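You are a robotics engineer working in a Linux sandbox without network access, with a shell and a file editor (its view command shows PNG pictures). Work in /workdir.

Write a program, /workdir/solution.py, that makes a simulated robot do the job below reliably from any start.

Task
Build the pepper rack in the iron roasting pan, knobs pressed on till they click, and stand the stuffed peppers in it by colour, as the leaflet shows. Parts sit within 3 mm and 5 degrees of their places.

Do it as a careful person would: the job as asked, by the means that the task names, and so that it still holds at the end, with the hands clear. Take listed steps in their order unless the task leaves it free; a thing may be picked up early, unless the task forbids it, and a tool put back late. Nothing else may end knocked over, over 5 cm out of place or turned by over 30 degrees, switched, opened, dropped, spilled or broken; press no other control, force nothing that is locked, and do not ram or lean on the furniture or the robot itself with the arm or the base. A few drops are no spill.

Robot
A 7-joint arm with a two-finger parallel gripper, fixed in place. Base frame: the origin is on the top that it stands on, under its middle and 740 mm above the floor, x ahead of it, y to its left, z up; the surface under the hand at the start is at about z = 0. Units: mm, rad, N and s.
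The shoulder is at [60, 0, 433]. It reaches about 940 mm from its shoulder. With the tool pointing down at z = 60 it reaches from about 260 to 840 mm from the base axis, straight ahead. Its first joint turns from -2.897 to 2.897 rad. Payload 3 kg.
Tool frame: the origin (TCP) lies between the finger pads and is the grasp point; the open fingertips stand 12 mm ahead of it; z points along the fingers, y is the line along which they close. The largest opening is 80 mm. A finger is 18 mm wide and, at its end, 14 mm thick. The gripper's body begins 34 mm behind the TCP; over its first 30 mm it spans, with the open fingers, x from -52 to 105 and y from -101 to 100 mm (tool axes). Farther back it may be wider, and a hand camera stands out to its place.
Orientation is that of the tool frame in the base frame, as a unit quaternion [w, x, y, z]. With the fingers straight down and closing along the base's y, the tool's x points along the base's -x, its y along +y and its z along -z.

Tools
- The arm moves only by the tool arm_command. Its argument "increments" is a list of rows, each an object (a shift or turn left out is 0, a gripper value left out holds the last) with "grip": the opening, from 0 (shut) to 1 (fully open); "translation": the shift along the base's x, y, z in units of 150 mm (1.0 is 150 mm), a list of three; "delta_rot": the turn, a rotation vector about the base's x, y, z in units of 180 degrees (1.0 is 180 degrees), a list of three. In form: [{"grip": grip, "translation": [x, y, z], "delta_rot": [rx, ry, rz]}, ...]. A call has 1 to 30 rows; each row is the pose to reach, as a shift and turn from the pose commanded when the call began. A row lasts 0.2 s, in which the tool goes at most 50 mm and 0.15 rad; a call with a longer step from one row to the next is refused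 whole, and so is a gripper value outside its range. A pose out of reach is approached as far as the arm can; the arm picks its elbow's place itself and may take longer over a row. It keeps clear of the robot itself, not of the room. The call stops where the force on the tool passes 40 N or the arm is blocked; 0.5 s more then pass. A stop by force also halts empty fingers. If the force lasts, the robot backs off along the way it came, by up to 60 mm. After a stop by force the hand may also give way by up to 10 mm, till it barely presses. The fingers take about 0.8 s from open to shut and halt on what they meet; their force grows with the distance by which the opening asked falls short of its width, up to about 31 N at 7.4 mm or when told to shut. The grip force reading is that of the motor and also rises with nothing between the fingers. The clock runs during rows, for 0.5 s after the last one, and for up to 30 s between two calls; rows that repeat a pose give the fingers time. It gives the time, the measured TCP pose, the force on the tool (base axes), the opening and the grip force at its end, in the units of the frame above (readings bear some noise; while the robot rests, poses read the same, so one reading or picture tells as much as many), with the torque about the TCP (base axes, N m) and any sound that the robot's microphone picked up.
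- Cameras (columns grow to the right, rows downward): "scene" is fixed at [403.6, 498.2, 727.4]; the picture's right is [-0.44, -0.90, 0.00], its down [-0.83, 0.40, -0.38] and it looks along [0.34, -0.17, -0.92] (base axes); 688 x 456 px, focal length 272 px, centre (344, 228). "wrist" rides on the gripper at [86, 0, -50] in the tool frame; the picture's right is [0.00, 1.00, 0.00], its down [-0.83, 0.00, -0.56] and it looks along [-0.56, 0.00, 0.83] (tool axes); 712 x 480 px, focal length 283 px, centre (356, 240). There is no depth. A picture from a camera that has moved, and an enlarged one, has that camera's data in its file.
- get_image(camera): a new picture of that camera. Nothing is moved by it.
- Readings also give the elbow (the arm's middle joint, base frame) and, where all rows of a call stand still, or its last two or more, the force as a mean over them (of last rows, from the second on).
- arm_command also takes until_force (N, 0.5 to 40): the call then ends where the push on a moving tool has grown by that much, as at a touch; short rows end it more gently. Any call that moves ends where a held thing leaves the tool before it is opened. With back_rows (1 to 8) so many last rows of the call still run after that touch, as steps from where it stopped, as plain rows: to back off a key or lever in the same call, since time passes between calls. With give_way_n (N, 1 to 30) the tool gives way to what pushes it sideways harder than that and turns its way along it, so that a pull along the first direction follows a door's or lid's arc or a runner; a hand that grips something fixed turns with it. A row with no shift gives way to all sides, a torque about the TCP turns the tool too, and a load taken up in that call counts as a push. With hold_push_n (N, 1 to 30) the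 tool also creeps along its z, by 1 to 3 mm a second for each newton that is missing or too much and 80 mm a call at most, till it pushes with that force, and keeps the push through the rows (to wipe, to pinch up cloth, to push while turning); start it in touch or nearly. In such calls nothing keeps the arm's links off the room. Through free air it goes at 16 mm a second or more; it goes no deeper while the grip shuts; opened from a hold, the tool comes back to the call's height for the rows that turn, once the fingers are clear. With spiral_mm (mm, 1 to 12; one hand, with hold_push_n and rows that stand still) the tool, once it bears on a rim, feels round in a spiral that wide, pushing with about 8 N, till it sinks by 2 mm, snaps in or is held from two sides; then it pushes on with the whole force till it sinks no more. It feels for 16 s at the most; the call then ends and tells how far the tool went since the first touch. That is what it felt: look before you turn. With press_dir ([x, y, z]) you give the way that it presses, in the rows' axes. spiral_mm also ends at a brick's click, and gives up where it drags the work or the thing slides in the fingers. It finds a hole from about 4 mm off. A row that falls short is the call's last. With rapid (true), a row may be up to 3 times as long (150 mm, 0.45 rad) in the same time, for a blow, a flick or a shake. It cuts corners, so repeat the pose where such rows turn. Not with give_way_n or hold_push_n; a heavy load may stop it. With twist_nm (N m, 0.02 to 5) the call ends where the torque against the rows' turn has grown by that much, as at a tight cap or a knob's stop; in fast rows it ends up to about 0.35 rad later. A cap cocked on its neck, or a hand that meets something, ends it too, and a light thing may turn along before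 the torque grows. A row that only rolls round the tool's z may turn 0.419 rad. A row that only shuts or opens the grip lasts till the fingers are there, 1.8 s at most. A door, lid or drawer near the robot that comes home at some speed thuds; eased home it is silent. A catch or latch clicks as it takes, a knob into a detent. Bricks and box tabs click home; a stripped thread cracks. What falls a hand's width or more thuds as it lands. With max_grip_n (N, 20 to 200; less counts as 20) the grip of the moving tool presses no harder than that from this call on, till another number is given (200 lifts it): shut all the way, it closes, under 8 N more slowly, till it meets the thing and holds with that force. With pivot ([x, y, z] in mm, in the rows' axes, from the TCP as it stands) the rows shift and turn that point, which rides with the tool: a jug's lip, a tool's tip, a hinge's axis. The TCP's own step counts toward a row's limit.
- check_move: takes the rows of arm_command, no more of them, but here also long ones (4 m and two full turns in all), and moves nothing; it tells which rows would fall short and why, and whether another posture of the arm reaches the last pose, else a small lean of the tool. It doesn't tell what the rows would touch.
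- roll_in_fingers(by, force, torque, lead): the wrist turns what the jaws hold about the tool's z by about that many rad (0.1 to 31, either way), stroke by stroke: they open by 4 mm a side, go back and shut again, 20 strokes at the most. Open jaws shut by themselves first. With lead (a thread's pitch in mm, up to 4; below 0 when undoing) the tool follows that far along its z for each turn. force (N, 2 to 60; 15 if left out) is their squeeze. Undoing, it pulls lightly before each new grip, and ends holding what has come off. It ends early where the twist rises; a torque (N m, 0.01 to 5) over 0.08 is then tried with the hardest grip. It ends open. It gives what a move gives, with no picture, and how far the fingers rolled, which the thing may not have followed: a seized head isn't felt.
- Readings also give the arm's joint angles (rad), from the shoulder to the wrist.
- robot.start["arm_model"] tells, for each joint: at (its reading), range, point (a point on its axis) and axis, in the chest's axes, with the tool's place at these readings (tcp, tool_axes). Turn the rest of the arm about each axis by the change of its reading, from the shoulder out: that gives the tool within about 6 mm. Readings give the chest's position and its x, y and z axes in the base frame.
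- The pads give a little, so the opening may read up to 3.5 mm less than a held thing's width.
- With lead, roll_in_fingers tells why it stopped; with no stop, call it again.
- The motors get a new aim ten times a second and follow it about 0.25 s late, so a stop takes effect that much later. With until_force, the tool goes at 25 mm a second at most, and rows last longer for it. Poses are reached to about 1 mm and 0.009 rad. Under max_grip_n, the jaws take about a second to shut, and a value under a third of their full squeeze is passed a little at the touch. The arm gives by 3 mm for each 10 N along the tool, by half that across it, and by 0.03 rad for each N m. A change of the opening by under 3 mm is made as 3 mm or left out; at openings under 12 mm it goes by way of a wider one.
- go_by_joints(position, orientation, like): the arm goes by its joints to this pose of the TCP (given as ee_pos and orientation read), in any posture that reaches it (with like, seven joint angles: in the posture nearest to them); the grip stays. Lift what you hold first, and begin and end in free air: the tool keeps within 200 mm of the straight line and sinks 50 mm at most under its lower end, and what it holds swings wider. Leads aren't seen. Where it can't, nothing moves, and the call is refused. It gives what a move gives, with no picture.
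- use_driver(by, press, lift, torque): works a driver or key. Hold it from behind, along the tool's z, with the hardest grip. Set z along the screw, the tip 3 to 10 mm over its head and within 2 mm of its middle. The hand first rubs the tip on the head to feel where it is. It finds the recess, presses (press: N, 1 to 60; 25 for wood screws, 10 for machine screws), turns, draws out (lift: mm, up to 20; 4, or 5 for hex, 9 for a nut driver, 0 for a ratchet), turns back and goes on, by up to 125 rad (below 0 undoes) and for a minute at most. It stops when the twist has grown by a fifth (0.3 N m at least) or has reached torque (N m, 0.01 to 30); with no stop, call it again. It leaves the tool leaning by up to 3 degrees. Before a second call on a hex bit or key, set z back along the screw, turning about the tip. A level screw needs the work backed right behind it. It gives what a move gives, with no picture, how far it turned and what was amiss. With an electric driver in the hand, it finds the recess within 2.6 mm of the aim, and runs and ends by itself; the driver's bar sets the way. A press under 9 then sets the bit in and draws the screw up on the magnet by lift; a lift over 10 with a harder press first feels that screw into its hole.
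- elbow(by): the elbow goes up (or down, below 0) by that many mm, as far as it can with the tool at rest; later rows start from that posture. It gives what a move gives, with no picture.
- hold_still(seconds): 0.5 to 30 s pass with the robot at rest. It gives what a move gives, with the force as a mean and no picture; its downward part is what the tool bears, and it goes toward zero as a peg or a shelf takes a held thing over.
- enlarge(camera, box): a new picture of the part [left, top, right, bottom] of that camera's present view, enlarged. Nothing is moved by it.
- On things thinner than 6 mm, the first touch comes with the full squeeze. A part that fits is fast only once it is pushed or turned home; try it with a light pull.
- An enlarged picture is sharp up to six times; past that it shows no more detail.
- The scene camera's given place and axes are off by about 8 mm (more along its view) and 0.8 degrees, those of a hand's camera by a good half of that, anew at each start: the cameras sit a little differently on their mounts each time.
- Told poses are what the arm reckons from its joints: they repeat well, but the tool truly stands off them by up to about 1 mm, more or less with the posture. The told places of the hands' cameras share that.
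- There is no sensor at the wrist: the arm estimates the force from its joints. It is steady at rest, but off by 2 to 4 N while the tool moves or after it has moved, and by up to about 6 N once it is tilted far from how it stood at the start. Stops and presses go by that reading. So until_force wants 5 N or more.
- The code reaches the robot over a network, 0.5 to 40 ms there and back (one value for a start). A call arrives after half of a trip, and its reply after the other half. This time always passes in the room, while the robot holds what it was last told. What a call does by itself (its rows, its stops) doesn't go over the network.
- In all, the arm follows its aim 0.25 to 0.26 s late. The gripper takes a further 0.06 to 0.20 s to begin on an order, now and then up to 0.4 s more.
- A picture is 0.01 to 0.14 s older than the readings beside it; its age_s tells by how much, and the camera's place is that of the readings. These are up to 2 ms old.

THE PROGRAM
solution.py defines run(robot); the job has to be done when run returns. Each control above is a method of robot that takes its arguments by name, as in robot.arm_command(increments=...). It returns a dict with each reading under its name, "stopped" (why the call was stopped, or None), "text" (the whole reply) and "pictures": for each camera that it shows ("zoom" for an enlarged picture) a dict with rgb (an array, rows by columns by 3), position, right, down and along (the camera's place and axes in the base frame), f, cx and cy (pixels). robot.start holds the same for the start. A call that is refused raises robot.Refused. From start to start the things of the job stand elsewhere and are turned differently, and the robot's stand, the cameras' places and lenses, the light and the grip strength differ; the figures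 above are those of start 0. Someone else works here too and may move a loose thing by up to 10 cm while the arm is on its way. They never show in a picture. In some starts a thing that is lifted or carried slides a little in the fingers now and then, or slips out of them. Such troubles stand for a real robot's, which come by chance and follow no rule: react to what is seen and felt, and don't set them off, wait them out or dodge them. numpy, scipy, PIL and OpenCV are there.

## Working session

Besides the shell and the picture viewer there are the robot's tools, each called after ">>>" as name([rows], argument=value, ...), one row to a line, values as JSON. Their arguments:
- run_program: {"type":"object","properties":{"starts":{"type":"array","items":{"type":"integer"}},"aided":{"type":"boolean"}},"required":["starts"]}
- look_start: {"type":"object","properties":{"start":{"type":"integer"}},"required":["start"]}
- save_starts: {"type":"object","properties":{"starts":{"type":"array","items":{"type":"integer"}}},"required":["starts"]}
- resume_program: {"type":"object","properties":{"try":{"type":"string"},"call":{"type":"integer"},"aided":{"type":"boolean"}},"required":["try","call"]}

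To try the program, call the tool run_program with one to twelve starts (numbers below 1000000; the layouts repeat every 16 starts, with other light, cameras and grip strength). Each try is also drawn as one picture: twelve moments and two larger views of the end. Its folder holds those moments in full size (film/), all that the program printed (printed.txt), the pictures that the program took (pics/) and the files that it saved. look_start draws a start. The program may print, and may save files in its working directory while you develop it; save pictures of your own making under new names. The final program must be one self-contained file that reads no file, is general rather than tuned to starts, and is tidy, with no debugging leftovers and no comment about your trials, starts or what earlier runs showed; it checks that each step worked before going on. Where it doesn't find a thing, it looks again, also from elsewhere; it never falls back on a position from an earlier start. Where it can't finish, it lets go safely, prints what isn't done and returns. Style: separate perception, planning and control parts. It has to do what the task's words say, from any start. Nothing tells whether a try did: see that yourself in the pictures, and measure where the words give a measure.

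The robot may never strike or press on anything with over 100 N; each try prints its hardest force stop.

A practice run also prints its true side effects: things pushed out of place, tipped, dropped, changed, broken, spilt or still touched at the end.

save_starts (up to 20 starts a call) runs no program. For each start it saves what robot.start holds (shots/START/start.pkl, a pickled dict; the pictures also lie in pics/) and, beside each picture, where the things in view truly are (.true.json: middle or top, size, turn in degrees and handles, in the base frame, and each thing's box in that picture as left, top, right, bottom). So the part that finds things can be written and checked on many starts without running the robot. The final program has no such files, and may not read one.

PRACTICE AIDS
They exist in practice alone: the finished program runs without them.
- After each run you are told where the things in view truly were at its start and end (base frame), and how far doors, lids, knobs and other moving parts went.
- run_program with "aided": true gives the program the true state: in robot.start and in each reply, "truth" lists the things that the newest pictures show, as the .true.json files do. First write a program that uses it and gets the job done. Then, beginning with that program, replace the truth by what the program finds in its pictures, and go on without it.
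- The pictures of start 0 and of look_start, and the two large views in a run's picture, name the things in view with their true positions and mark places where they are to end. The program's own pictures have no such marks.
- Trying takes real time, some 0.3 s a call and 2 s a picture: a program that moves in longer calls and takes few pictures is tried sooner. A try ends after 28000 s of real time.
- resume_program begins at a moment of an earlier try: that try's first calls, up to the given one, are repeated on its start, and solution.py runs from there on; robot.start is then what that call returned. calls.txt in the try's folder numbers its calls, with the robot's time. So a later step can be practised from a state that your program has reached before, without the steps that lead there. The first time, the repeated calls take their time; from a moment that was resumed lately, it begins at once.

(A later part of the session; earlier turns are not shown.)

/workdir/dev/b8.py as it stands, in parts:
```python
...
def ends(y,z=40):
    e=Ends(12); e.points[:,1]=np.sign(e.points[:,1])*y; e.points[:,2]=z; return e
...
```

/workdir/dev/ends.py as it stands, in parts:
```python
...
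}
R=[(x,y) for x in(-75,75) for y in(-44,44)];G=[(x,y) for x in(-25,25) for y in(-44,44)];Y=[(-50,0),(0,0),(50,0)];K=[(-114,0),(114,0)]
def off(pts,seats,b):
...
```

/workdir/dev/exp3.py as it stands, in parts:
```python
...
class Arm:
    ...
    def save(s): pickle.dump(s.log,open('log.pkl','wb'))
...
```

View /workdir/dev/s203.png

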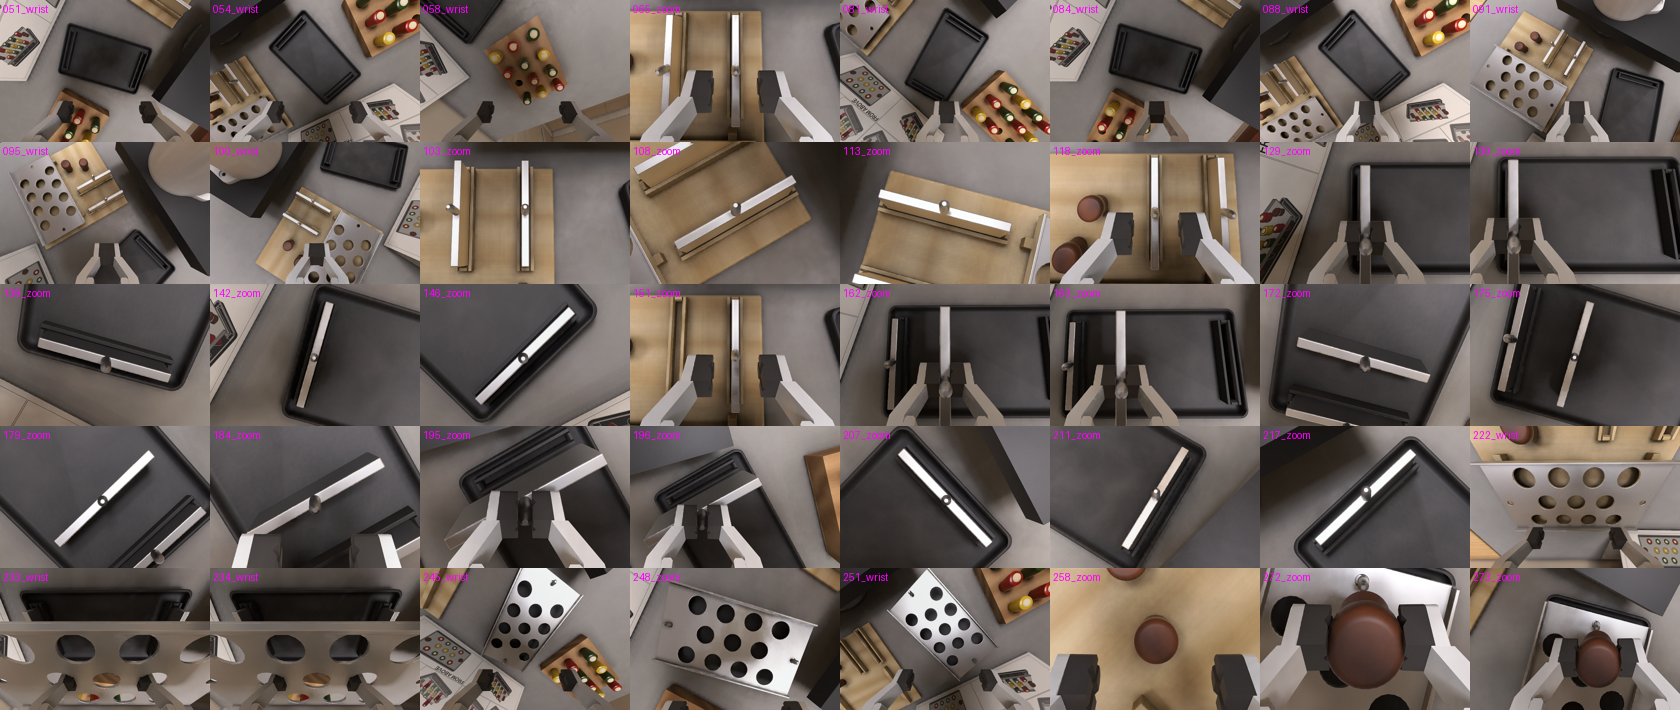

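View /workdir/dev/s210.png

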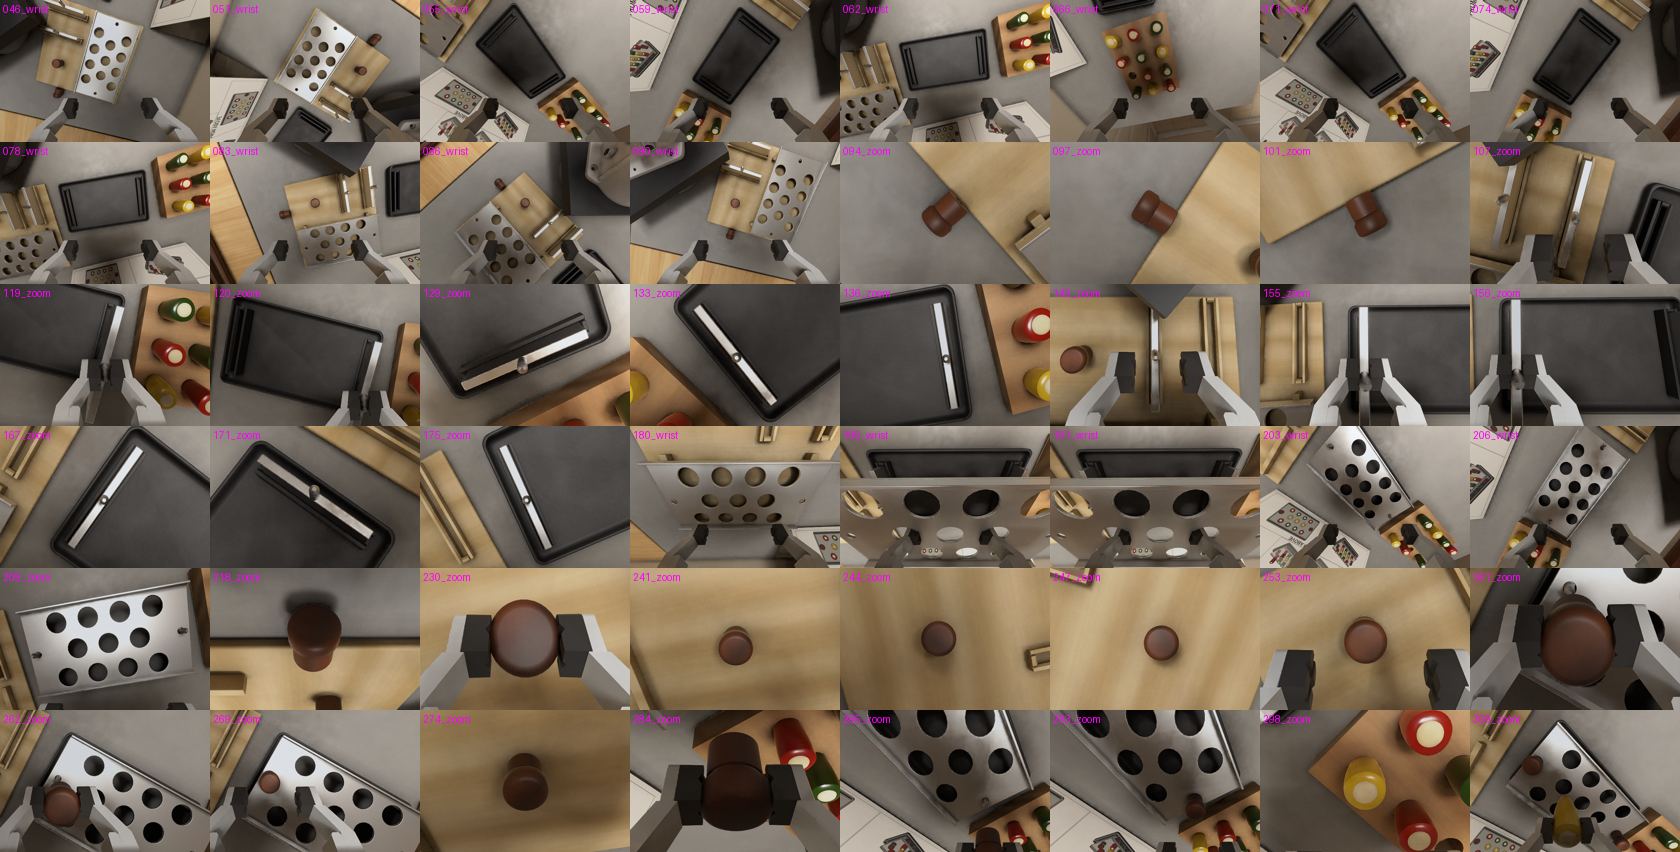

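View /workdir/dev/s207.png

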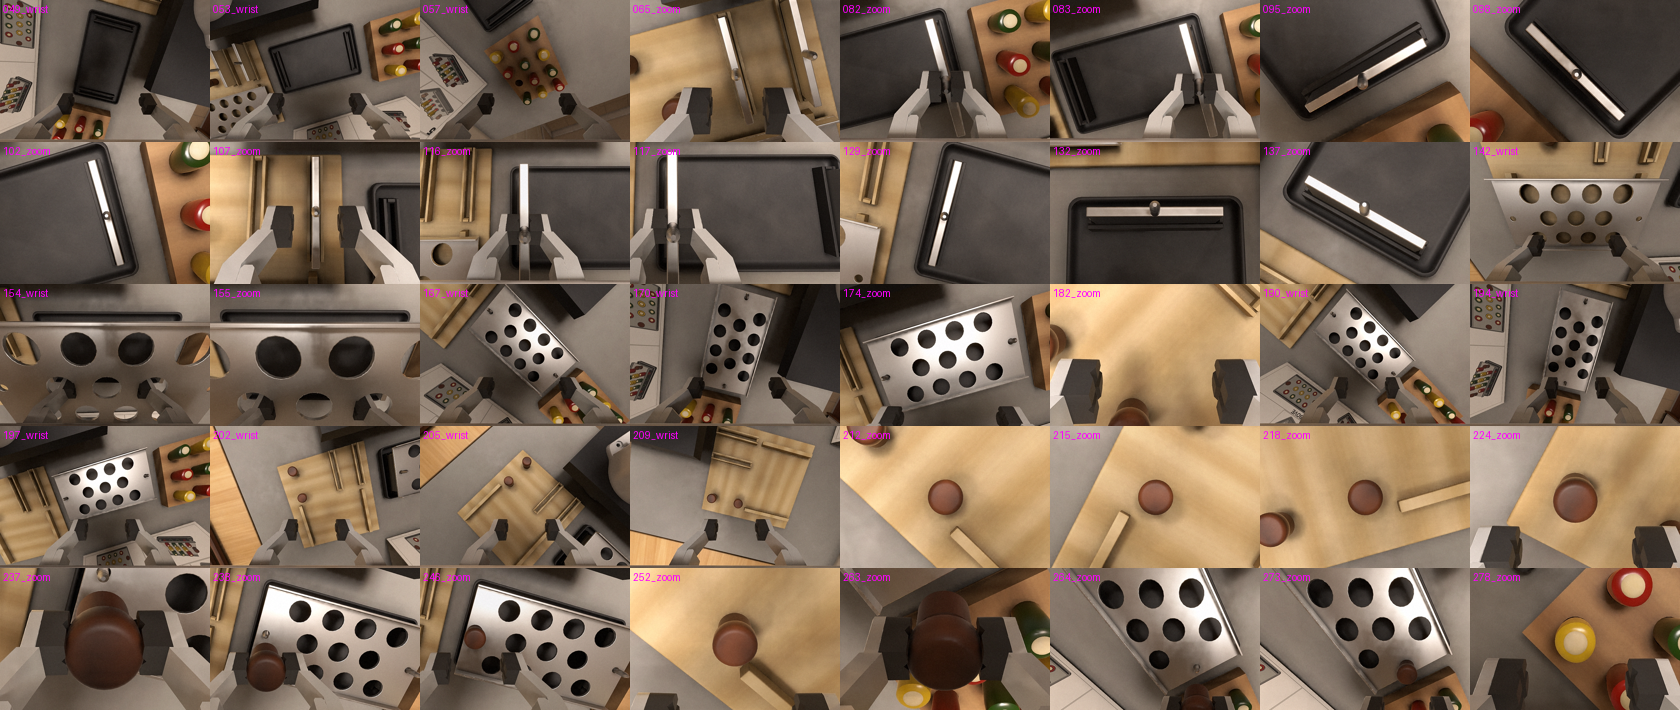

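>>> run_program(starts=[212,213,214,215,5011,17204,40389,77126,230887,451930,688013,902751], aided=false)

```text
start 212: the program ran to its end; ended at 592 s after 483 calls; force stops 0; side effects: none; picture: runs/033_start212/film.png
truly, at the start (base frame, mm): iron roasting pan middle [531.0, 133.0, 10.0], turned -140.0 degrees; rack leg middle [361.0, 28.0, 38.0], turned -135.0 degrees; rack leg middle [312.0, -22.0, 38.0], turned -135.0 degrees; holed plate middle [393.0, -153.0, 29.0], turned -135.0 degrees; stuffed pepper middle [763.0, 438.0, 40.0], turned -135.0 degrees; stuffed pepper middle [763.0, 358.0, 40.0], turned -135.0 degrees; stuffed pepper middle [684.0, 279.0, 40.0], turned -135.0 degrees; stuffed pepper middle [763.0, 279.0, 40.0], turned -135.0 degrees; stuffed pepper middle [723.0, 398.0, 40.0], turned -135.0 degrees; stuffed pepper middle [644.0, 319.0, 40.0], turned -135.0 degrees; stuffed pepper middle [842.0, 358.0, 40.0], turned -135.0 degrees; stuffed pepper middle [723.0, 319.0, 40.0], turned -135.0 degrees; stuffed pepper middle [684.0, 358.0, 40.0], turned -135.0 degrees; stuffed pepper middle [803.0, 398.0, 40.0], turned -135.0 degrees; stuffed pepper middle [723.0, 240.0, 40.0], turned -135.0 degrees; wooden knob middle [304.0, -76.0, 24.0], turned 85.0 degrees
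truly, at the end (base frame, mm): iron roasting pan middle [532.0, 133.0, 10.0], turned -140.0 degrees; holed plate middle [531.0, 133.0, 52.0], turned -140.0 degrees; stuffed pepper middle [617.0, 148.0, 40.0], turned 10.0 degrees; stuffed pepper middle [561.0, 215.0, 40.0], turned 55.0 degrees; stuffed pepper middle [446.0, 119.0, 40.0], turned 135.0 degrees; stuffed pepper middle [502.0, 51.0, 40.0], turned 159.0 degrees; stuffed pepper middle [522.0, 181.0, 40.0], turned 164.0 degrees; stuffed pepper middle [579.0, 115.0, 40.0], turned 175.0 degrees; stuffed pepper middle [483.0, 150.0, 40.0], turned 145.0 degrees; stuffed pepper middle [541.0, 84.0, 40.0], turned 175.0 degrees; stuffed pepper middle [569.0, 165.0, 40.0], turned -119.0 degrees; stuffed pepper middle [492.0, 101.0, 40.0], turned 55.0 degrees; stuffed pepper middle [531.0, 133.0, 40.0], turned -125.0 degrees; wooden knob middle [619.0, 206.0, 64.0], turned 35.0 degrees; wooden knob middle [444.0, 60.0, 64.0], turned 63.0 degrees; rack leaflet middle [789.0, -5.0, 133.0], turned -128.0 degrees
The rack is built and the peppers stand in it.

start 213: the program ran to its end; ended at 558 s after 486 calls; force stops 0; side effects: none; picture: runs/033_start213/film.png
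truly, at the start (base frame, mm): iron roasting pan middle [283.0, 73.0, 10.0], turned -89.0 degrees; rack leg middle [236.0, -125.0, 38.0], turned -90.0 degrees; rack leg middle [236.0, -195.0, 38.0], turned -90.0 degrees; holed plate middle [386.0, -230.0, 29.0], turned -90.0 degrees; stuffed pepper middle [230.0, 449.0, 40.0], turned -90.0 degrees; stuffed pepper middle [286.0, 393.0, 40.0], turned -90.0 degrees; stuffed pepper middle [286.0, 281.0, 40.0], turned -90.0 degrees; stuffed pepper middle [342.0, 337.0, 40.0], turned -90.0 degrees; stuffed pepper middle [230.0, 393.0, 40.0], turned -90.0 degrees; stuffed pepper middle [230.0, 281.0, 40.0], turned -90.0 degrees; stuffed pepper middle [342.0, 449.0, 40.0], turned -90.0 degrees; stuffed pepper middle [286.0, 337.0, 40.0], turned -90.0 degrees; stuffed pepper middle [230.0, 337.0, 40.0], turned -90.0 degrees; stuffed pepper middle [286.0, 449.0, 40.0], turned -90.0 degrees; stuffed pepper middle [342.0, 281.0, 40.0], turned -90.0 degrees; wooden knob middle [236.0, -265.0, 24.0], turned 90.0 degrees
truly, at the end (base frame, mm): iron roasting pan middle [283.0, 73.0, 10.0], turned -89.0 degrees; rack leg middle [282.0, 187.0, 35.0], turned -89.0 degrees; holed plate middle [284.0, 73.0, 52.0], turned -89.0 degrees; stuffed pepper middle [241.0, -2.0, 40.0], turned -164.0 degrees; stuffed pepper middle [240.0, 147.0, 40.0], turned -149.0 degrees; stuffed pepper middle [326.0, 149.0, 40.0], turned -134.0 degrees; stuffed pepper middle [329.0, -2.0, 40.0], turned -134.0 degrees; stuffed pepper middle [328.0, 49.0, 40.0], turned -119.0 degrees; stuffed pepper middle [328.0, 98.0, 40.0], turned -134.0 degrees; stuffed pepper middle [240.0, 97.0, 40.0], turned -149.0 degrees; stuffed pepper middle [240.0, 48.0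, 40.0], turned -119.0 degrees; stuffed pepper middle [284.0, 123.0, 40.0], turned -89.0 degrees; stuffed pepper middle [286.0, 22.0, 40.0], turned -134.0 degrees; stuffed pepper middle [284.0, 73.0, 40.0], turned -89.0 degrees; wooden knob middle [282.0, 187.0, 64.0], turned -164.0 degrees; wooden knob middle [285.0, -41.0, 64.0], turned -13.0 degrees
The rack is built and the peppers stand in it.

start 214: the program ran to its end; ended at 615 s after 513 calls; force stops 0; side effects: none; picture: runs/033_start214/film.png
truly, at the start (base frame, mm): iron roasting pan middle [528.0, 138.0, 10.0], turned -128.0 degrees; rack leg middle [361.0, 28.0, 38.0], turned -135.0 degrees; rack leg middle [312.0, -22.0, 38.0], turned -135.0 degrees; holed plate middle [393.0, -153.0, 29.0], turned -135.0 degrees; stuffed pepper middle [763.0, 438.0, 40.0], turned -135.0 degrees; stuffed pepper middle [763.0, 358.0, 40.0], turned -135.0 degrees; stuffed pepper middle [684.0, 279.0, 40.0], turned -135.0 degrees; stuffed pepper middle [763.0, 279.0, 40.0], turned -135.0 degrees; stuffed pepper middle [723.0, 398.0, 40.0], turned -135.0 degrees; stuffed pepper middle [644.0, 319.0, 40.0], turned -135.0 degrees; stuffed pepper middle [842.0, 358.0, 40.0], turned -135.0 degrees; stuffed pepper middle [723.0, 319.0, 40.0], turned -135.0 degrees; stuffed pepper middle [684.0, 358.0, 40.0], turned -135.0 degrees; stuffed pepper middle [803.0, 398.0, 40.0], turned -135.0 degrees; stuffed pepper middle [723.0, 240.0, 40.0], turned -135.0 degrees; wooden knob middle [266.0, -115.0, 24.0], turned 17.0 degrees
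truly, at the end (base frame, mm): iron roasting pan middle [528.0, 138.0, 10.0], turned -128.0 degrees; holed plate middle [528.0, 137.0, 52.0], turned -129.0 degrees; stuffed pepper middle [609.0, 168.0, 40.0], turned 6.0 degrees; stuffed pepper middle [516.0, 51.0, 40.0], turned -98.0 degrees; stuffed pepper middle [539.0, 224.0, 40.0], turned 157.0 degrees; stuffed pepper middle [446.0, 105.0, 40.0], turned 172.0 degrees; stuffed pepper middle [508.0, 184.0, 40.0], turned -173.0 degrees; stuffed pepper middle [579.0, 129.0, 40.0], turned -173.0 degrees; stuffed pepper middle [478.0, 144.0, 40.0], turned -23.0 degrees; stuffed pepper middle [547.0, 91.0, 40.0], turned -173.0 degrees; stuffed pepper middle [497.0, 99.0, 40.0], turned -143.0 degrees; stuffed pepper middle [527.0, 138.0, 40.0], turned 67.0 degrees; stuffed pepper middle [559.0, 177.0, 40.0], turned -113.0 degrees; wooden knob middle [598.0, 227.0, 64.0], turned -21.0 degrees; wooden knob middle [457.0, 48.0, 64.0], turned 20.0 degrees; rack leaflet middle [752.0, -94.0, 133.0], turned -135.0 degrees
Setback: the fingers did not get hold of the knob.
The rack is built and the peppers stand in it.

start 215: the program ran to its end; ended at 639 s after 545 calls; force stops 0; side effects: none; picture: runs/033_start215/film.png
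truly, at the start (base frame, mm): iron roasting pan middle [325.0, -58.0, 10.0], turned -136.0 degrees; rack leg middle [149.0, -185.0, 38.0], turned -135.0 degrees; rack leg middle [100.0, -234.0, 38.0], turned -135.0 degrees; holed plate middle [181.0, -365.0, 29.0], turned -135.0 degrees; stuffed pepper middle [551.0, 225.0, 40.0], turned -135.0 degrees; stuffed pepper middle [551.0, 146.0, 40.0], turned -135.0 degrees; stuffed pepper middle [472.0, 67.0, 40.0], turned -135.0 degrees; stuffed pepper middle [551.0, 67.0, 40.0], turned -135.0 degrees; stuffed pepper middle [511.0, 186.0, 40.0], turned -135.0 degrees; stuffed pepper middle [432.0, 107.0, 40.0], turned -135.0 degrees; stuffed pepper middle [630.0, 146.0, 40.0], turned -135.0 degrees; stuffed pepper middle [511.0, 107.0, 40.0], turned -135.0 degrees; stuffed pepper middle [472.0, 146.0, 40.0], turned -135.0 degrees; stuffed pepper middle [590.0, 186.0, 40.0], turned -135.0 degrees; stuffed pepper middle [511.0, 27.0, 40.0], turned -135.0 degrees; wooden knob middle [50.0, -284.0, 24.0], turned 45.0 degrees
truly, at the end (base frame, mm): iron roasting pan middle [325.0, -58.0, 10.0], turned -136.0 degrees; rack leg middle [244.0, -138.0, 35.0], turned -136.0 degrees; holed plate middle [326.0, -59.0, 52.0], turned -136.0 degrees; stuffed pepper middle [304.0, -143.0, 40.0], turned 134.0 degrees; stuffed pepper middle [242.0, -80.0, 40.0], turned 165.0 degrees; stuffed pepper middle [411.0, -38.0, 40.0], turned 164.0 degrees; stuffed pepper middle [350.0, 25.0, 40.0], turned 164.0 degrees; stuffed pepper middle [339.0, -108.0, 40.0], turned -166.0 degrees; stuffed pepper middle [374.0, -73.0, 40.0], turned 179.0 degrees; stuffed pepper middle [313.0, -9.0, 40.0], turned 164.0 degrees; stuffed pepper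 middle [277.0, -45.0, 40.0], turned 179.0 degrees; stuffed pepper middle [362.0, -23.0, 40.0], turned -136.0 degrees; stuffed pepper middle [326.0, -59.0, 40.0], turned -136.0 degrees; stuffed pepper middle [291.0, -93.0, 40.0], turned -151.0 degrees; wooden knob middle [244.0, -138.0, 64.0], turned 89.0 degrees; wooden knob middle [407.0, 21.0, 64.0], turned 151.0 degrees
Setback: the leaflet was not found.
Setback: the knob is not where it was.
The rack is built and the peppers stand in it.

start 5011: the program ran to its end; ended at 593 s after 511 calls; force stops 0; side effects: none; picture: runs/033_start5011/film.png
truly, at the start (base frame, mm): iron roasting pan middle [373.0, -78.0, 10.0], turned 135.0 degrees; rack leg middle [136.0, -172.0, 38.0], turned -135.0 degrees; rack leg middle [86.0, -222.0, 38.0], turned -135.0 degrees; holed plate middle [167.0, -353.0, 29.0], turned -135.0 degrees; stuffed pepper middle [551.0, 225.0, 40.0], turned -135.0 degrees; stuffed pepper middle [551.0, 146.0, 40.0], turned -135.0 degrees; stuffed pepper middle [472.0, 67.0, 40.0], turned -135.0 degrees; stuffed pepper middle [551.0, 67.0, 40.0], turned -135.0 degrees; stuffed pepper middle [511.0, 186.0, 40.0], turned -135.0 degrees; stuffed pepper middle [432.0, 107.0, 40.0], turned -135.0 degrees; stuffed pepper middle [630.0, 146.0, 40.0], turned -135.0 degrees; stuffed pepper middle [511.0, 107.0, 40.0], turned -135.0 degrees; stuffed pepper middle [472.0, 146.0, 40.0], turned -135.0 degrees; stuffed pepper middle [590.0, 186.0, 40.0], turned -135.0 degrees; stuffed pepper middle [511.0, 27.0, 40.0], turned -135.0 degrees; wooden knob middle [37.0, -271.0, 24.0], turned 45.0 degrees
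truly, at the end (base frame, mm): iron roasting pan middle [373.0, -78.0, 10.0], turned 135.0 degrees; holed plate middle [372.0, -78.0, 52.0], turned -45.0 degrees; stuffed pepper middle [288.0, -55.0, 40.0], turned -121.0 degrees; stuffed pepper middle [351.0, 7.0, 40.0], turned -100.0 degrees; stuffed pepper middle [456.0, -100.0, 40.0], turned -106.0 degrees; stuffed pepper middle [394.0, -162.0, 40.0], turned -105.0 degrees; stuffed pepper middle [422.0, -64.0, 40.0], turned -90.0 degrees; stuffed pepper middle [387.0, -28.0, 40.0], turned -90.0 degrees; stuffed pepper middle [324.0, -91.0, 40.0], turned -106.0 degrees; stuffed pepper middle [359.0, -126.0, 40.0], turned -98.0 degrees; stuffed pepper middle [409.0, -114.0, 40.0], turned -151.0 degrees; stuffed pepper middle [374.0, -79.0, 40.0], turned -151.0 degrees; stuffed pepper middle [338.0, -42.0, 40.0], turned -150.0 degrees; wooden knob middle [293.0, 3.0, 64.0], turned 89.0 degrees; wooden knob middle [453.0, -159.0, 64.0], turned 137.0 degrees; rack leaflet middle [495.0, -315.0, 133.0], turned -134.0 degrees
The rack is built and the peppers stand in it.

start 17204: the program ran to its end; ended at 594 s after 486 calls; force stops 0; side effects: none; picture: runs/033_start17204/film.png
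truly, at the start (base frame, mm): iron roasting pan middle [531.0, 133.0, 10.0], turned -140.0 degrees; rack leg middle [361.0, 28.0, 38.0], turned -135.0 degrees; rack leg middle [312.0, -22.0, 38.0], turned -135.0 degrees; holed plate middle [393.0, -153.0, 29.0], turned -135.0 degrees; stuffed pepper middle [763.0, 438.0, 40.0], turned -135.0 degrees; stuffed pepper middle [763.0, 358.0, 40.0], turned -135.0 degrees; stuffed pepper middle [684.0, 279.0, 40.0], turned -135.0 degrees; stuffed pepper middle [763.0, 279.0, 40.0], turned -135.0 degrees; stuffed pepper middle [723.0, 398.0, 40.0], turned -135.0 degrees; stuffed pepper middle [644.0, 319.0, 40.0], turned -135.0 degrees; stuffed pepper middle [842.0, 358.0, 40.0], turned -135.0 degrees; stuffed pepper middle [723.0, 319.0, 40.0], turned -135.0 degrees; stuffed pepper middle [684.0, 358.0, 40.0], turned -135.0 degrees; stuffed pepper middle [803.0, 398.0, 40.0], turned -135.0 degrees; stuffed pepper middle [723.0, 240.0, 40.0], turned -135.0 degrees; wooden knob middle [304.0, -76.0, 24.0], turned 85.0 degrees
truly, at the end (base frame, mm): iron roasting pan middle [532.0, 133.0, 10.0], turned -140.0 degrees; holed plate middle [531.0, 134.0, 52.0], turned -140.0 degrees; stuffed pepper middle [616.0, 149.0, 40.0], turned 165.0 degrees; stuffed pepper middle [444.0, 121.0, 40.0], turned -38.0 degrees; stuffed pepper middle [501.0, 52.0, 40.0], turned 145.0 degrees; stuffed pepper middle [561.0, 215.0, 40.0], turned 160.0 degrees; stuffed pepper middle [523.0, 183.0, 40.0], turned 175.0 degrees; stuffed pepper middle [578.0, 117.0, 40.0], turned 175.0 degrees; stuffed pepper middle [482.0, 153.0, 40.0], turned -14.0 degrees; stuffed pepper middle [540.0, 86.0, 40.0], turned -5.0 degrees; stuffed pepper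 middle [570.0, 167.0, 40.0], turned -110.0 degrees; stuffed pepper middle [493.0, 102.0, 40.0], turned 55.0 degrees; stuffed pepper middle [531.0, 134.0, 40.0], turned -136.0 degrees; wooden knob middle [619.0, 207.0, 64.0], turned 35.0 degrees; wooden knob middle [444.0, 61.0, 64.0], turned 63.0 degrees; rack leaflet middle [789.0, -5.0, 133.0], turned -128.0 degrees
The rack is built and the peppers stand in it.

start 40389: the program ran to its end; ended at 561 s after 496 calls; force stops 0; side effects: none; picture: runs/033_start40389/film.png
truly, at the start (base frame, mm): iron roasting pan middle [283.0, 73.0, 10.0], turned -89.0 degrees; rack leg middle [236.0, -125.0, 38.0], turned -90.0 degrees; rack leg middle [236.0, -195.0, 38.0], turned -90.0 degrees; holed plate middle [386.0, -230.0, 29.0], turned -90.0 degrees; stuffed pepper middle [230.0, 449.0, 40.0], turned -90.0 degrees; stuffed pepper middle [286.0, 393.0, 40.0], turned -90.0 degrees; stuffed pepper middle [286.0, 281.0, 40.0], turned -90.0 degrees; stuffed pepper middle [342.0, 337.0, 40.0], turned -90.0 degrees; stuffed pepper middle [230.0, 393.0, 40.0], turned -90.0 degrees; stuffed pepper middle [230.0, 281.0, 40.0], turned -90.0 degrees; stuffed pepper middle [342.0, 449.0, 40.0], turned -90.0 degrees; stuffed pepper middle [286.0, 337.0, 40.0], turned -90.0 degrees; stuffed pepper middle [230.0, 337.0, 40.0], turned -90.0 degrees; stuffed pepper middle [286.0, 449.0, 40.0], turned -90.0 degrees; stuffed pepper middle [342.0, 281.0, 40.0], turned -90.0 degrees; wooden knob middle [236.0, -265.0, 24.0], turned 90.0 degrees
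truly, at the end (base frame, mm): iron roasting pan middle [283.0, 73.0, 10.0], turned -89.0 degrees; rack leg middle [282.0, 187.0, 35.0], turned -89.0 degrees; holed plate middle [284.0, 73.0, 52.0], turned -89.0 degrees; stuffed pepper middle [242.0, -3.0, 40.0], turned -164.0 degrees; stuffed pepper middle [238.0, 148.0, 40.0], turned -149.0 degrees; stuffed pepper middle [328.0, 148.0, 40.0], turned -134.0 degrees; stuffed pepper middle [329.0, -2.0, 40.0], turned -140.0 degrees; stuffed pepper middle [328.0, 99.0, 40.0], turned -134.0 degrees; stuffed pepper middle [329.0, 48.0, 40.0], turned -120.0 degrees; stuffed pepper middle [240.0, 97.0, 40.0], turned -150.0 degrees; stuffed pepper middle [241.0, 48.0, 40.0], turned -122.0 degrees; stuffed pepper middle [283.0, 123.0, 40.0], turned -89.0 degrees; stuffed pepper middle [286.0, 23.0, 40.0], turned -135.0 degrees; stuffed pepper middle [284.0, 72.0, 40.0], turned -89.0 degrees; wooden knob middle [282.0, 187.0, 64.0], turned -164.0 degrees; wooden knob middle [286.0, -42.0, 64.0], turned -13.0 degrees
The rack is built and the peppers stand in it.

start 77126: the program ran to its end; ended at 625 s after 519 calls; force stops 0; side effects: none; picture: runs/033_start77126/film.png
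truly, at the start (base frame, mm): iron roasting pan middle [528.0, 138.0, 10.0], turned -128.0 degrees; rack leg middle [361.0, 28.0, 38.0], turned -135.0 degrees; rack leg middle [312.0, -22.0, 38.0], turned -135.0 degrees; holed plate middle [393.0, -153.0, 29.0], turned -135.0 degrees; stuffed pepper middle [763.0, 438.0, 40.0], turned -135.0 degrees; stuffed pepper middle [763.0, 358.0, 40.0], turned -135.0 degrees; stuffed pepper middle [684.0, 279.0, 40.0], turned -135.0 degrees; stuffed pepper middle [763.0, 279.0, 40.0], turned -135.0 degrees; stuffed pepper middle [723.0, 398.0, 40.0], turned -135.0 degrees; stuffed pepper middle [644.0, 319.0, 40.0], turned -135.0 degrees; stuffed pepper middle [842.0, 358.0, 40.0], turned -135.0 degrees; stuffed pepper middle [723.0, 319.0, 40.0], turned -135.0 degrees; stuffed pepper middle [684.0, 358.0, 40.0], turned -135.0 degrees; stuffed pepper middle [803.0, 398.0, 40.0], turned -135.0 degrees; stuffed pepper middle [723.0, 240.0, 40.0], turned -135.0 degrees; wooden knob middle [266.0, -115.0, 24.0], turned 17.0 degrees
truly, at the end (base frame, mm): iron roasting pan middle [528.0, 138.0, 10.0], turned -128.0 degrees; holed plate middle [528.0, 137.0, 52.0], turned -128.0 degrees; stuffed pepper middle [609.0, 168.0, 40.0], turned 22.0 degrees; stuffed pepper middle [515.0, 51.0, 40.0], turned -98.0 degrees; stuffed pepper middle [448.0, 106.0, 40.0], turned 157.0 degrees; stuffed pepper middle [539.0, 223.0, 40.0], turned -8.0 degrees; stuffed pepper middle [509.0, 185.0, 40.0], turned -173.0 degrees; stuffed pepper middle [578.0, 129.0, 40.0], turned -173.0 degrees; stuffed pepper middle [477.0, 145.0, 40.0], turned -23.0 degrees; stuffed pepper middle [548.0, 90.0, 40.0], turned -173.0 degrees; stuffed pepper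 middle [498.0, 99.0, 40.0], turned -128.0 degrees; stuffed pepper middle [527.0, 137.0, 40.0], turned 67.0 degrees; stuffed pepper middle [559.0, 176.0, 40.0], turned -113.0 degrees; wooden knob middle [457.0, 48.0, 64.0], turned -36.0 degrees; wooden knob middle [598.0, 227.0, 64.0], turned 29.0 degrees; rack leaflet middle [752.0, -94.0, 133.0], turned -135.0 degrees
Setback: the knob is not where it was.
The rack is built and the peppers stand in it.

start 230887: the program ran to its end; ended at 554 s after 491 calls; force stops 0; side effects: none; picture: runs/033_start230887/film.png
truly, at the start (base frame, mm): iron roasting pan middle [325.0, -58.0, 10.0], turned -136.0 degrees; rack leg middle [149.0, -185.0, 38.0], turned -135.0 degrees; rack leg middle [100.0, -234.0, 38.0], turned -135.0 degrees; holed plate middle [181.0, -365.0, 29.0], turned -135.0 degrees; stuffed pepper middle [551.0, 226.0, 40.0], turned -135.0 degrees; stuffed pepper middle [551.0, 146.0, 40.0], turned -135.0 degrees; stuffed pepper middle [472.0, 67.0, 40.0], turned -135.0 degrees; stuffed pepper middle [551.0, 67.0, 40.0], turned -135.0 degrees; stuffed pepper middle [511.0, 186.0, 40.0], turned -135.0 degrees; stuffed pepper middle [432.0, 107.0, 40.0], turned -135.0 degrees; stuffed pepper middle [630.0, 146.0, 40.0], turned -135.0 degrees; stuffed pepper middle [511.0, 107.0, 40.0], turned -135.0 degrees; stuffed pepper middle [472.0, 146.0, 40.0], turned -135.0 degrees; stuffed pepper middle [590.0, 186.0, 40.0], turned -135.0 degrees; stuffed pepper middle [511.0, 28.0, 40.0], turned -135.0 degrees; wooden knob middle [50.0, -284.0, 24.0], turned 45.0 degrees
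truly, at the end (base frame, mm): iron roasting pan middle [325.0, -58.0, 10.0], turned -136.0 degrees; rack leg middle [244.0, -138.0, 35.0], turned -136.0 degrees; holed plate middle [326.0, -58.0, 52.0], turned -136.0 degrees; stuffed pepper middle [241.0, -79.0, 40.0], turned 149.0 degrees; stuffed pepper middle [303.0, -142.0, 40.0], turned 164.0 degrees; stuffed pepper middle [410.0, -37.0, 40.0], turned 165.0 degrees; stuffed pepper middle [349.0, 26.0, 40.0], turned 164.0 degrees; stuffed pepper middle [339.0, -107.0, 40.0], turned -166.0 degrees; stuffed pepper middle [374.0, -73.0, 40.0], turned -166.0 degrees; stuffed pepper middle [277.0, -44.0, 40.0], turned 164.0 degrees; stuffed pepper middle [313.0, -10.0, 40.0], turned 178.0 degrees; stuffed pepper middle [362.0, -23.0, 40.0], turned -136.0 degrees; stuffed pepper middle [326.0, -58.0, 40.0], turned -136.0 degrees; stuffed pepper middle [291.0, -92.0, 40.0], turned -151.0 degrees; wooden knob middle [244.0, -138.0, 64.0], turned 89.0 degrees; wooden knob middle [408.0, 21.0, 64.0], turned 151.0 degrees
Setback: the leg did not go home.
The rack is built and the peppers stand in it.

start 451930: the program ran to its end; ended at 634 s after 528 calls; force stops 0; side effects: none; picture: runs/033_start451930/film.png
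truly, at the start (base frame, mm): iron roasting pan middle [492.0, -109.0, 10.0], turned -46.0 degrees; rack leg middle [611.0, -273.0, 38.0], turned -46.0 degrees; rack leg middle [659.0, -323.0, 38.0], turned -46.0 degrees; holed plate middle [791.0, -243.0, 29.0], turned -46.0 degrees; stuffed pepper middle [199.0, 127.0, 40.0], turned -45.0 degrees; stuffed pepper middle [278.0, 127.0, 40.0], turned -45.0 degrees; stuffed pepper middle [357.0, 47.0, 40.0], turned -45.0 degrees; stuffed pepper middle [357.0, 127.0, 40.0], turned -45.0 degrees; stuffed pepper middle [238.0, 87.0, 40.0], turned -45.0 degrees; stuffed pepper middle [317.0, 8.0, 40.0], turned -45.0 degrees; stuffed pepper middle [278.0, 206.0, 40.0], turned -45.0 degrees; stuffed pepper middle [317.0, 87.0, 40.0], turned -45.0 degrees; stuffed pepper middle [278.0, 47.0, 40.0], turned -45.0 degrees; stuffed pepper middle [238.0, 166.0, 40.0], turned -45.0 degrees; stuffed pepper middle [397.0, 87.0, 40.0], turned -45.0 degrees; wooden knob middle [705.0, -407.0, 24.0], turned -170.0 degrees
truly, at the end (base frame, mm): iron roasting pan middle [492.0, -109.0, 10.0], turned -46.0 degrees; holed plate middle [492.0, -108.0, 52.0], turned -46.0 degrees; stuffed pepper middle [409.0, -85.0, 40.0], turned -29.0 degrees; stuffed pepper middle [576.0, -132.0, 40.0], turned -46.0 degrees; stuffed pepper middle [513.0, -192.0, 40.0], turned -16.0 degrees; stuffed pepper middle [472.0, -24.0, 40.0], turned -31.0 degrees; stuffed pepper middle [507.0, -60.0, 40.0], turned -1.0 degrees; stuffed pepper middle [540.0, -96.0, 40.0], turned -1.0 degrees; stuffed pepper middle [477.0, -157.0, 40.0], turned -46.0 degrees; stuffed pepper middle [443.0, -121.0, 40.0], turned -1.0 degrees; stuffed pepper middle [457.0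, -73.0, 40.0], turned -61.0 degrees; stuffed pepper middle [493.0, -110.0, 40.0], turned -61.0 degrees; stuffed pepper middle [526.0, -144.0, 40.0], turned -61.0 degrees; wooden knob middle [571.0, -191.0, 64.0], turned -156.0 degrees; wooden knob middle [413.0, -27.0, 64.0], turned 67.0 degrees; rack leaflet middle [720.0, 119.0, 133.0], turned -44.0 degrees
Setback: a move ended early: stopped in row 9: the held thing left the tool; the commanded pose is now the measured one.
Setback: the yellow pepper did not go home.
The rack is built and the peppers stand in it.

start 688013: the program ran to its end; ended at 593 s after 486 calls; force stops 0; side effects: none; picture: runs/033_start688013/film.png
truly, at the start (base frame, mm): iron roasting pan middle [534.0, 135.0, 10.0], turned -131.0 degrees; rack leg middle [361.0, 28.0, 38.0], turned -135.0 degrees; rack leg middle [312.0, -22.0, 38.0], turned -135.0 degrees; holed plate middle [393.0, -153.0, 29.0], turned -135.0 degrees; stuffed pepper middle [763.0, 438.0, 40.0], turned -135.0 degrees; stuffed pepper middle [763.0, 358.0, 40.0], turned -135.0 degrees; stuffed pepper middle [684.0, 279.0, 40.0], turned -135.0 degrees; stuffed pepper middle [763.0, 279.0, 40.0], turned -135.0 degrees; stuffed pepper middle [723.0, 398.0, 40.0], turned -135.0 degrees; stuffed pepper middle [644.0, 319.0, 40.0], turned -135.0 degrees; stuffed pepper middle [842.0, 358.0, 40.0], turned -135.0 degrees; stuffed pepper middle [723.0, 319.0, 40.0], turned -135.0 degrees; stuffed pepper middle [684.0, 358.0, 40.0], turned -135.0 degrees; stuffed pepper middle [803.0, 398.0, 40.0], turned -135.0 degrees; stuffed pepper middle [723.0, 240.0, 40.0], turned -135.0 degrees; wooden knob middle [291.0, -68.0, 24.0], turned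 -179.0 degrees
truly, at the end (base frame, mm): iron roasting pan middle [534.0, 135.0, 10.0], turned -131.0 degrees; rack leg middle [460.0, 48.0, 35.0], turned -131.0 degrees; holed plate middle [534.0, 134.0, 52.0], turned -130.0 degrees; stuffed pepper middle [616.0, 163.0, 40.0], turned 20.0 degrees; stuffed pepper middle [518.0, 48.0, 40.0], turned -101.0 degrees; stuffed pepper middle [550.0, 220.0, 40.0], turned 155.0 degrees; stuffed pepper middle [452.0, 106.0, 40.0], turned 170.0 degrees; stuffed pepper middle [517.0, 181.0, 40.0], turned -176.0 degrees; stuffed pepper middle [551.0, 87.0, 40.0], turned -176.0 degrees; stuffed pepper middle [484.0, 144.0, 40.0], turned 154.0 degrees; stuffed pepper middle [583.0, 125.0, 40.0], turned -176.0 degrees; stuffed pepper middle [502.0, 97.0, 40.0], turned -130.0 degrees; stuffed pepper middle [534.0, 134.0, 40.0], turned 64.0 degrees; stuffed pepper middle [566.0, 172.0, 40.0], turned -116.0 degrees; wooden knob middle [609.0, 221.0, 64.0], turned 124.0 degrees; wooden knob middle [460.0, 48.0, 64.0], turned 132.0 degrees
The rack is built and the peppers stand in it.

start 902751: the program ran to its end; ended at 551 s after 486 calls; force stops 0; side effects: none; picture: runs/033_start902751/film.png
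truly, at the start (base frame, mm): iron roasting pan middle [264.0, 178.0, 10.0], turned -89.0 degrees; rack leg middle [215.0, -27.0, 38.0], turned -89.0 degrees; rack leg middle [216.0, -97.0, 38.0], turned -89.0 degrees; holed plate middle [366.0, -129.0, 29.0], turned -89.0 degrees; stuffed pepper middle [230.0, 549.0, 40.0], turned -90.0 degrees; stuffed pepper middle [286.0, 493.0, 40.0], turned -90.0 degrees; stuffed pepper middle [286.0, 381.0, 40.0], turned -90.0 degrees; stuffed pepper middle [342.0, 437.0, 40.0], turned -90.0 degrees; stuffed pepper middle [230.0, 493.0, 40.0], turned -90.0 degrees; stuffed pepper middle [230.0, 381.0, 40.0], turned -90.0 degrees; stuffed pepper middle [342.0, 549.0, 40.0], turned -90.0 degrees; stuffed pepper middle [286.0, 437.0, 40.0], turned -90.0 degrees; stuffed pepper middle [230.0, 437.0, 40.0], turned -90.0 degrees; stuffed pepper middle [286.0, 549.0, 40.0], turned -90.0 degrees; stuffed pepper middle [342.0, 381.0, 40.0], turned -90.0 degrees; wooden knob middle [245.0, -170.0, 24.0], turned 1.0 degrees
truly, at the end (base frame, mm): iron roasting pan middle [264.0, 178.0, 10.0], turned -89.0 degrees; rack leg middle [263.0, 292.0, 35.0], turned -89.0 degrees; holed plate middle [263.0, 179.0, 52.0], turned -89.0 degrees; stuffed pepper middle [221.0, 103.0, 40.0], turned -165.0 degrees; stuffed pepper middle [307.0, 253.0, 40.0], turned -149.0 degrees; stuffed pepper middle [219.0, 253.0, 40.0], turned 16.0 degrees; stuffed pepper middle [309.0, 104.0, 40.0], turned -149.0 degrees; stuffed pepper middle [219.0, 203.0, 40.0], turned -120.0 degrees; stuffed pepper middle [308.0, 205.0, 40.0], turned -119.0 degrees; stuffed pepper middle [220.0, 153.0, 40.0], turned -148.0 degrees; stuffed pepper middle [308.0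, 154.0, 40.0], turned -119.0 degrees; stuffed pepper middle [264.0, 229.0, 40.0], turned -89.0 degrees; stuffed pepper middle [264.0, 179.0, 40.0], turned -89.0 degrees; stuffed pepper middle [264.0, 129.0, 40.0], turned -104.0 degrees; wooden knob middle [265.0, 64.0, 64.0], turned 62.0 degrees; wooden knob middle [263.0, 292.0, 64.0], turned -74.0 degrees
The rack is built and the peppers stand in it.
```

```bash
cd /workdir && python - <<'EOF'
src=open('dev/ends.py').read()
head,tail=src[:src.index('E={')],src[src.index('R=[(x,y)'):]
E='''E={
212:("532 133 -140","531 133 -140","617 148 561 215 446 119 502 51 522 181 579 115 483 150 541 84 569 165 492 101 531 133","619 206 444 60"),
213:("283 73 -89","284 73 -89","241 -2 240 147 326 149 329 -2 328 49 328 98 240 97 240 48 284 123 286 22 284 73","282 187 285 -41"),
214:("528 138 -128","528 137 -129","609 168 516 51 539 224 446 105 508 184 579 129 478 144 547 91 497 99 527 138 559 177","598 227 457 48"),
215:("325 -58 -136","326 -59 -136","304 -143 242 -80 411 -38 350 25 339 -108 374 -73 313 -9 277 -45 362 -23 326 -59 291 -93","244 -138 407 21"),
5011:("373 -78 135","372 -78 -45","288 -55 351 7 456 -100 394 -162 422 -64 387 -28 324 -91 359 -126 409 -114 374 -79 338 -42","293 3 453 -159"),
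17204:("532 133 -140","531 134 -140","616 149 444 121 501 52 561 215 523 183 578 117 482 153 540 86 570 167 493 102 531 134","619 207 444 61"),
40389:("283 73 -89","284 73 -89","242 -3 238 148 328 148 329 -2 328 99 329 48 240 97 241 48 283 123 286 23 284 72","282 187 286 -42"),
77126:("528 138 -128","528 137 -128","609 168 515 51 448 106 539 223 509 185 578 129 477 145 548 90 498 99 527 137 559 176","457 48 598 227"),
230887:("325 -58 -136","326 -58 -136","241 -79 303 -142 410 -37 349 26 339 -107 374 -73 277 -44 313 -10 362 -23 326 -58 291 -92","244 -138 408 21"),
451930:("492 -109 -46","492 -108 -46","409 -85 576 -132 513 -192 472 -24 507 -60 540 -96 477 -157 443 -121 457 -73 493 -110 526 -144","571 -191 413 -27"),
688013:("534 135 -131","534 134 -130","616 163 518 48 550 220 452 106 517 181 551 87 484 144 583 125 502 97 534 134 566 172","609 221 460 48"),
902751:("264 178 -89","263 179 -89","221 103 307 253 219 253 309 104 219 203 308 205 220 153 308 154 264 229 264 179 264 129","265 64 263 292"),
}
'''
exec(head+E+tail)
EOF
python - <<'EOF'
from PIL import Image, ImageDraw
import glob,os
runs=sorted(glob.glob('/workdir/runs/033_start*'),key=lambda r:int(r.split('start')[-1]))
W=Image.new('RGB',(4*380,3*256))
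for i,r in enumerate(runs):
    ps=sorted(glob.glob(r+'/pics/*.png'))
    im=Image.open(ps[-1]).convert('RGB').resize((380,256)); ImageDraw.Draw(im).text((4,4),r.split('start')[-1],fill=(255,0,255))
    W.paste(im,((i%4)*380,(i//4)*256))
W.save('/workdir/dev/ends033.png')
def sheet(run,lo,hi,name,cols=8,w=210,h=142):
    ps=sorted(glob.glob(f'/workdir/runs/033_start{run}/pics/*.png'))[lo:hi]
    W=Image.new('RGB',(cols*w,((len(ps)+cols-1)//cols)*h))
    for i,p in enumerate(ps):
        im=Image.open(p).convert('RGB').resize((w,h)); ImageDraw.Draw(im).text((3,3),os.path.basename(p)[:-4],fill=(255,0,255))
        W.paste(im,((i%cols)*w,(i//cols)*h))
    W.save(f'/workdir/dev/{name}.png')
sheet(451930,19,67,'s451930')
EOF
```

```text
212 plate 1.0 knobs 0.7 peppers vs pan 2.0 vs plate 1.8
213 plate 1.0 knobs 1.0 peppers vs pan 2.4 vs plate 1.5
214 plate 1.0 knobs 0.9 peppers vs pan 2.0 vs plate 2.3
215 plate 1.4 knobs 1.3 peppers vs pan 2.7 vs plate 1.4
5011 plate 1.0 knobs 0.7 peppers vs pan 1.4 vs plate 2.2
17204 plate 1.4 knobs 1.4 peppers vs pan 3.5 vs plate 2.1
40389 plate 1.0 knobs 1.4 peppers vs pan 2.4 vs plate 1.5
77126 plate 1.0 knobs 0.9 peppers vs pan 2.0 vs plate 1.6
230887 plate 1.0 knobs 1.3 peppers vs pan 2.1 vs plate 1.2
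451930 plate 1.0 knobs 0.2 peppers vs pan 1.6 vs plate 2.2
688013 plate 1.0 knobs 1.2 peppers vs pan 1.7 vs plate 1.5
902751 plate 1.4 knobs 1.0 peppers vs pan 1.3 vs plate 2.2
```

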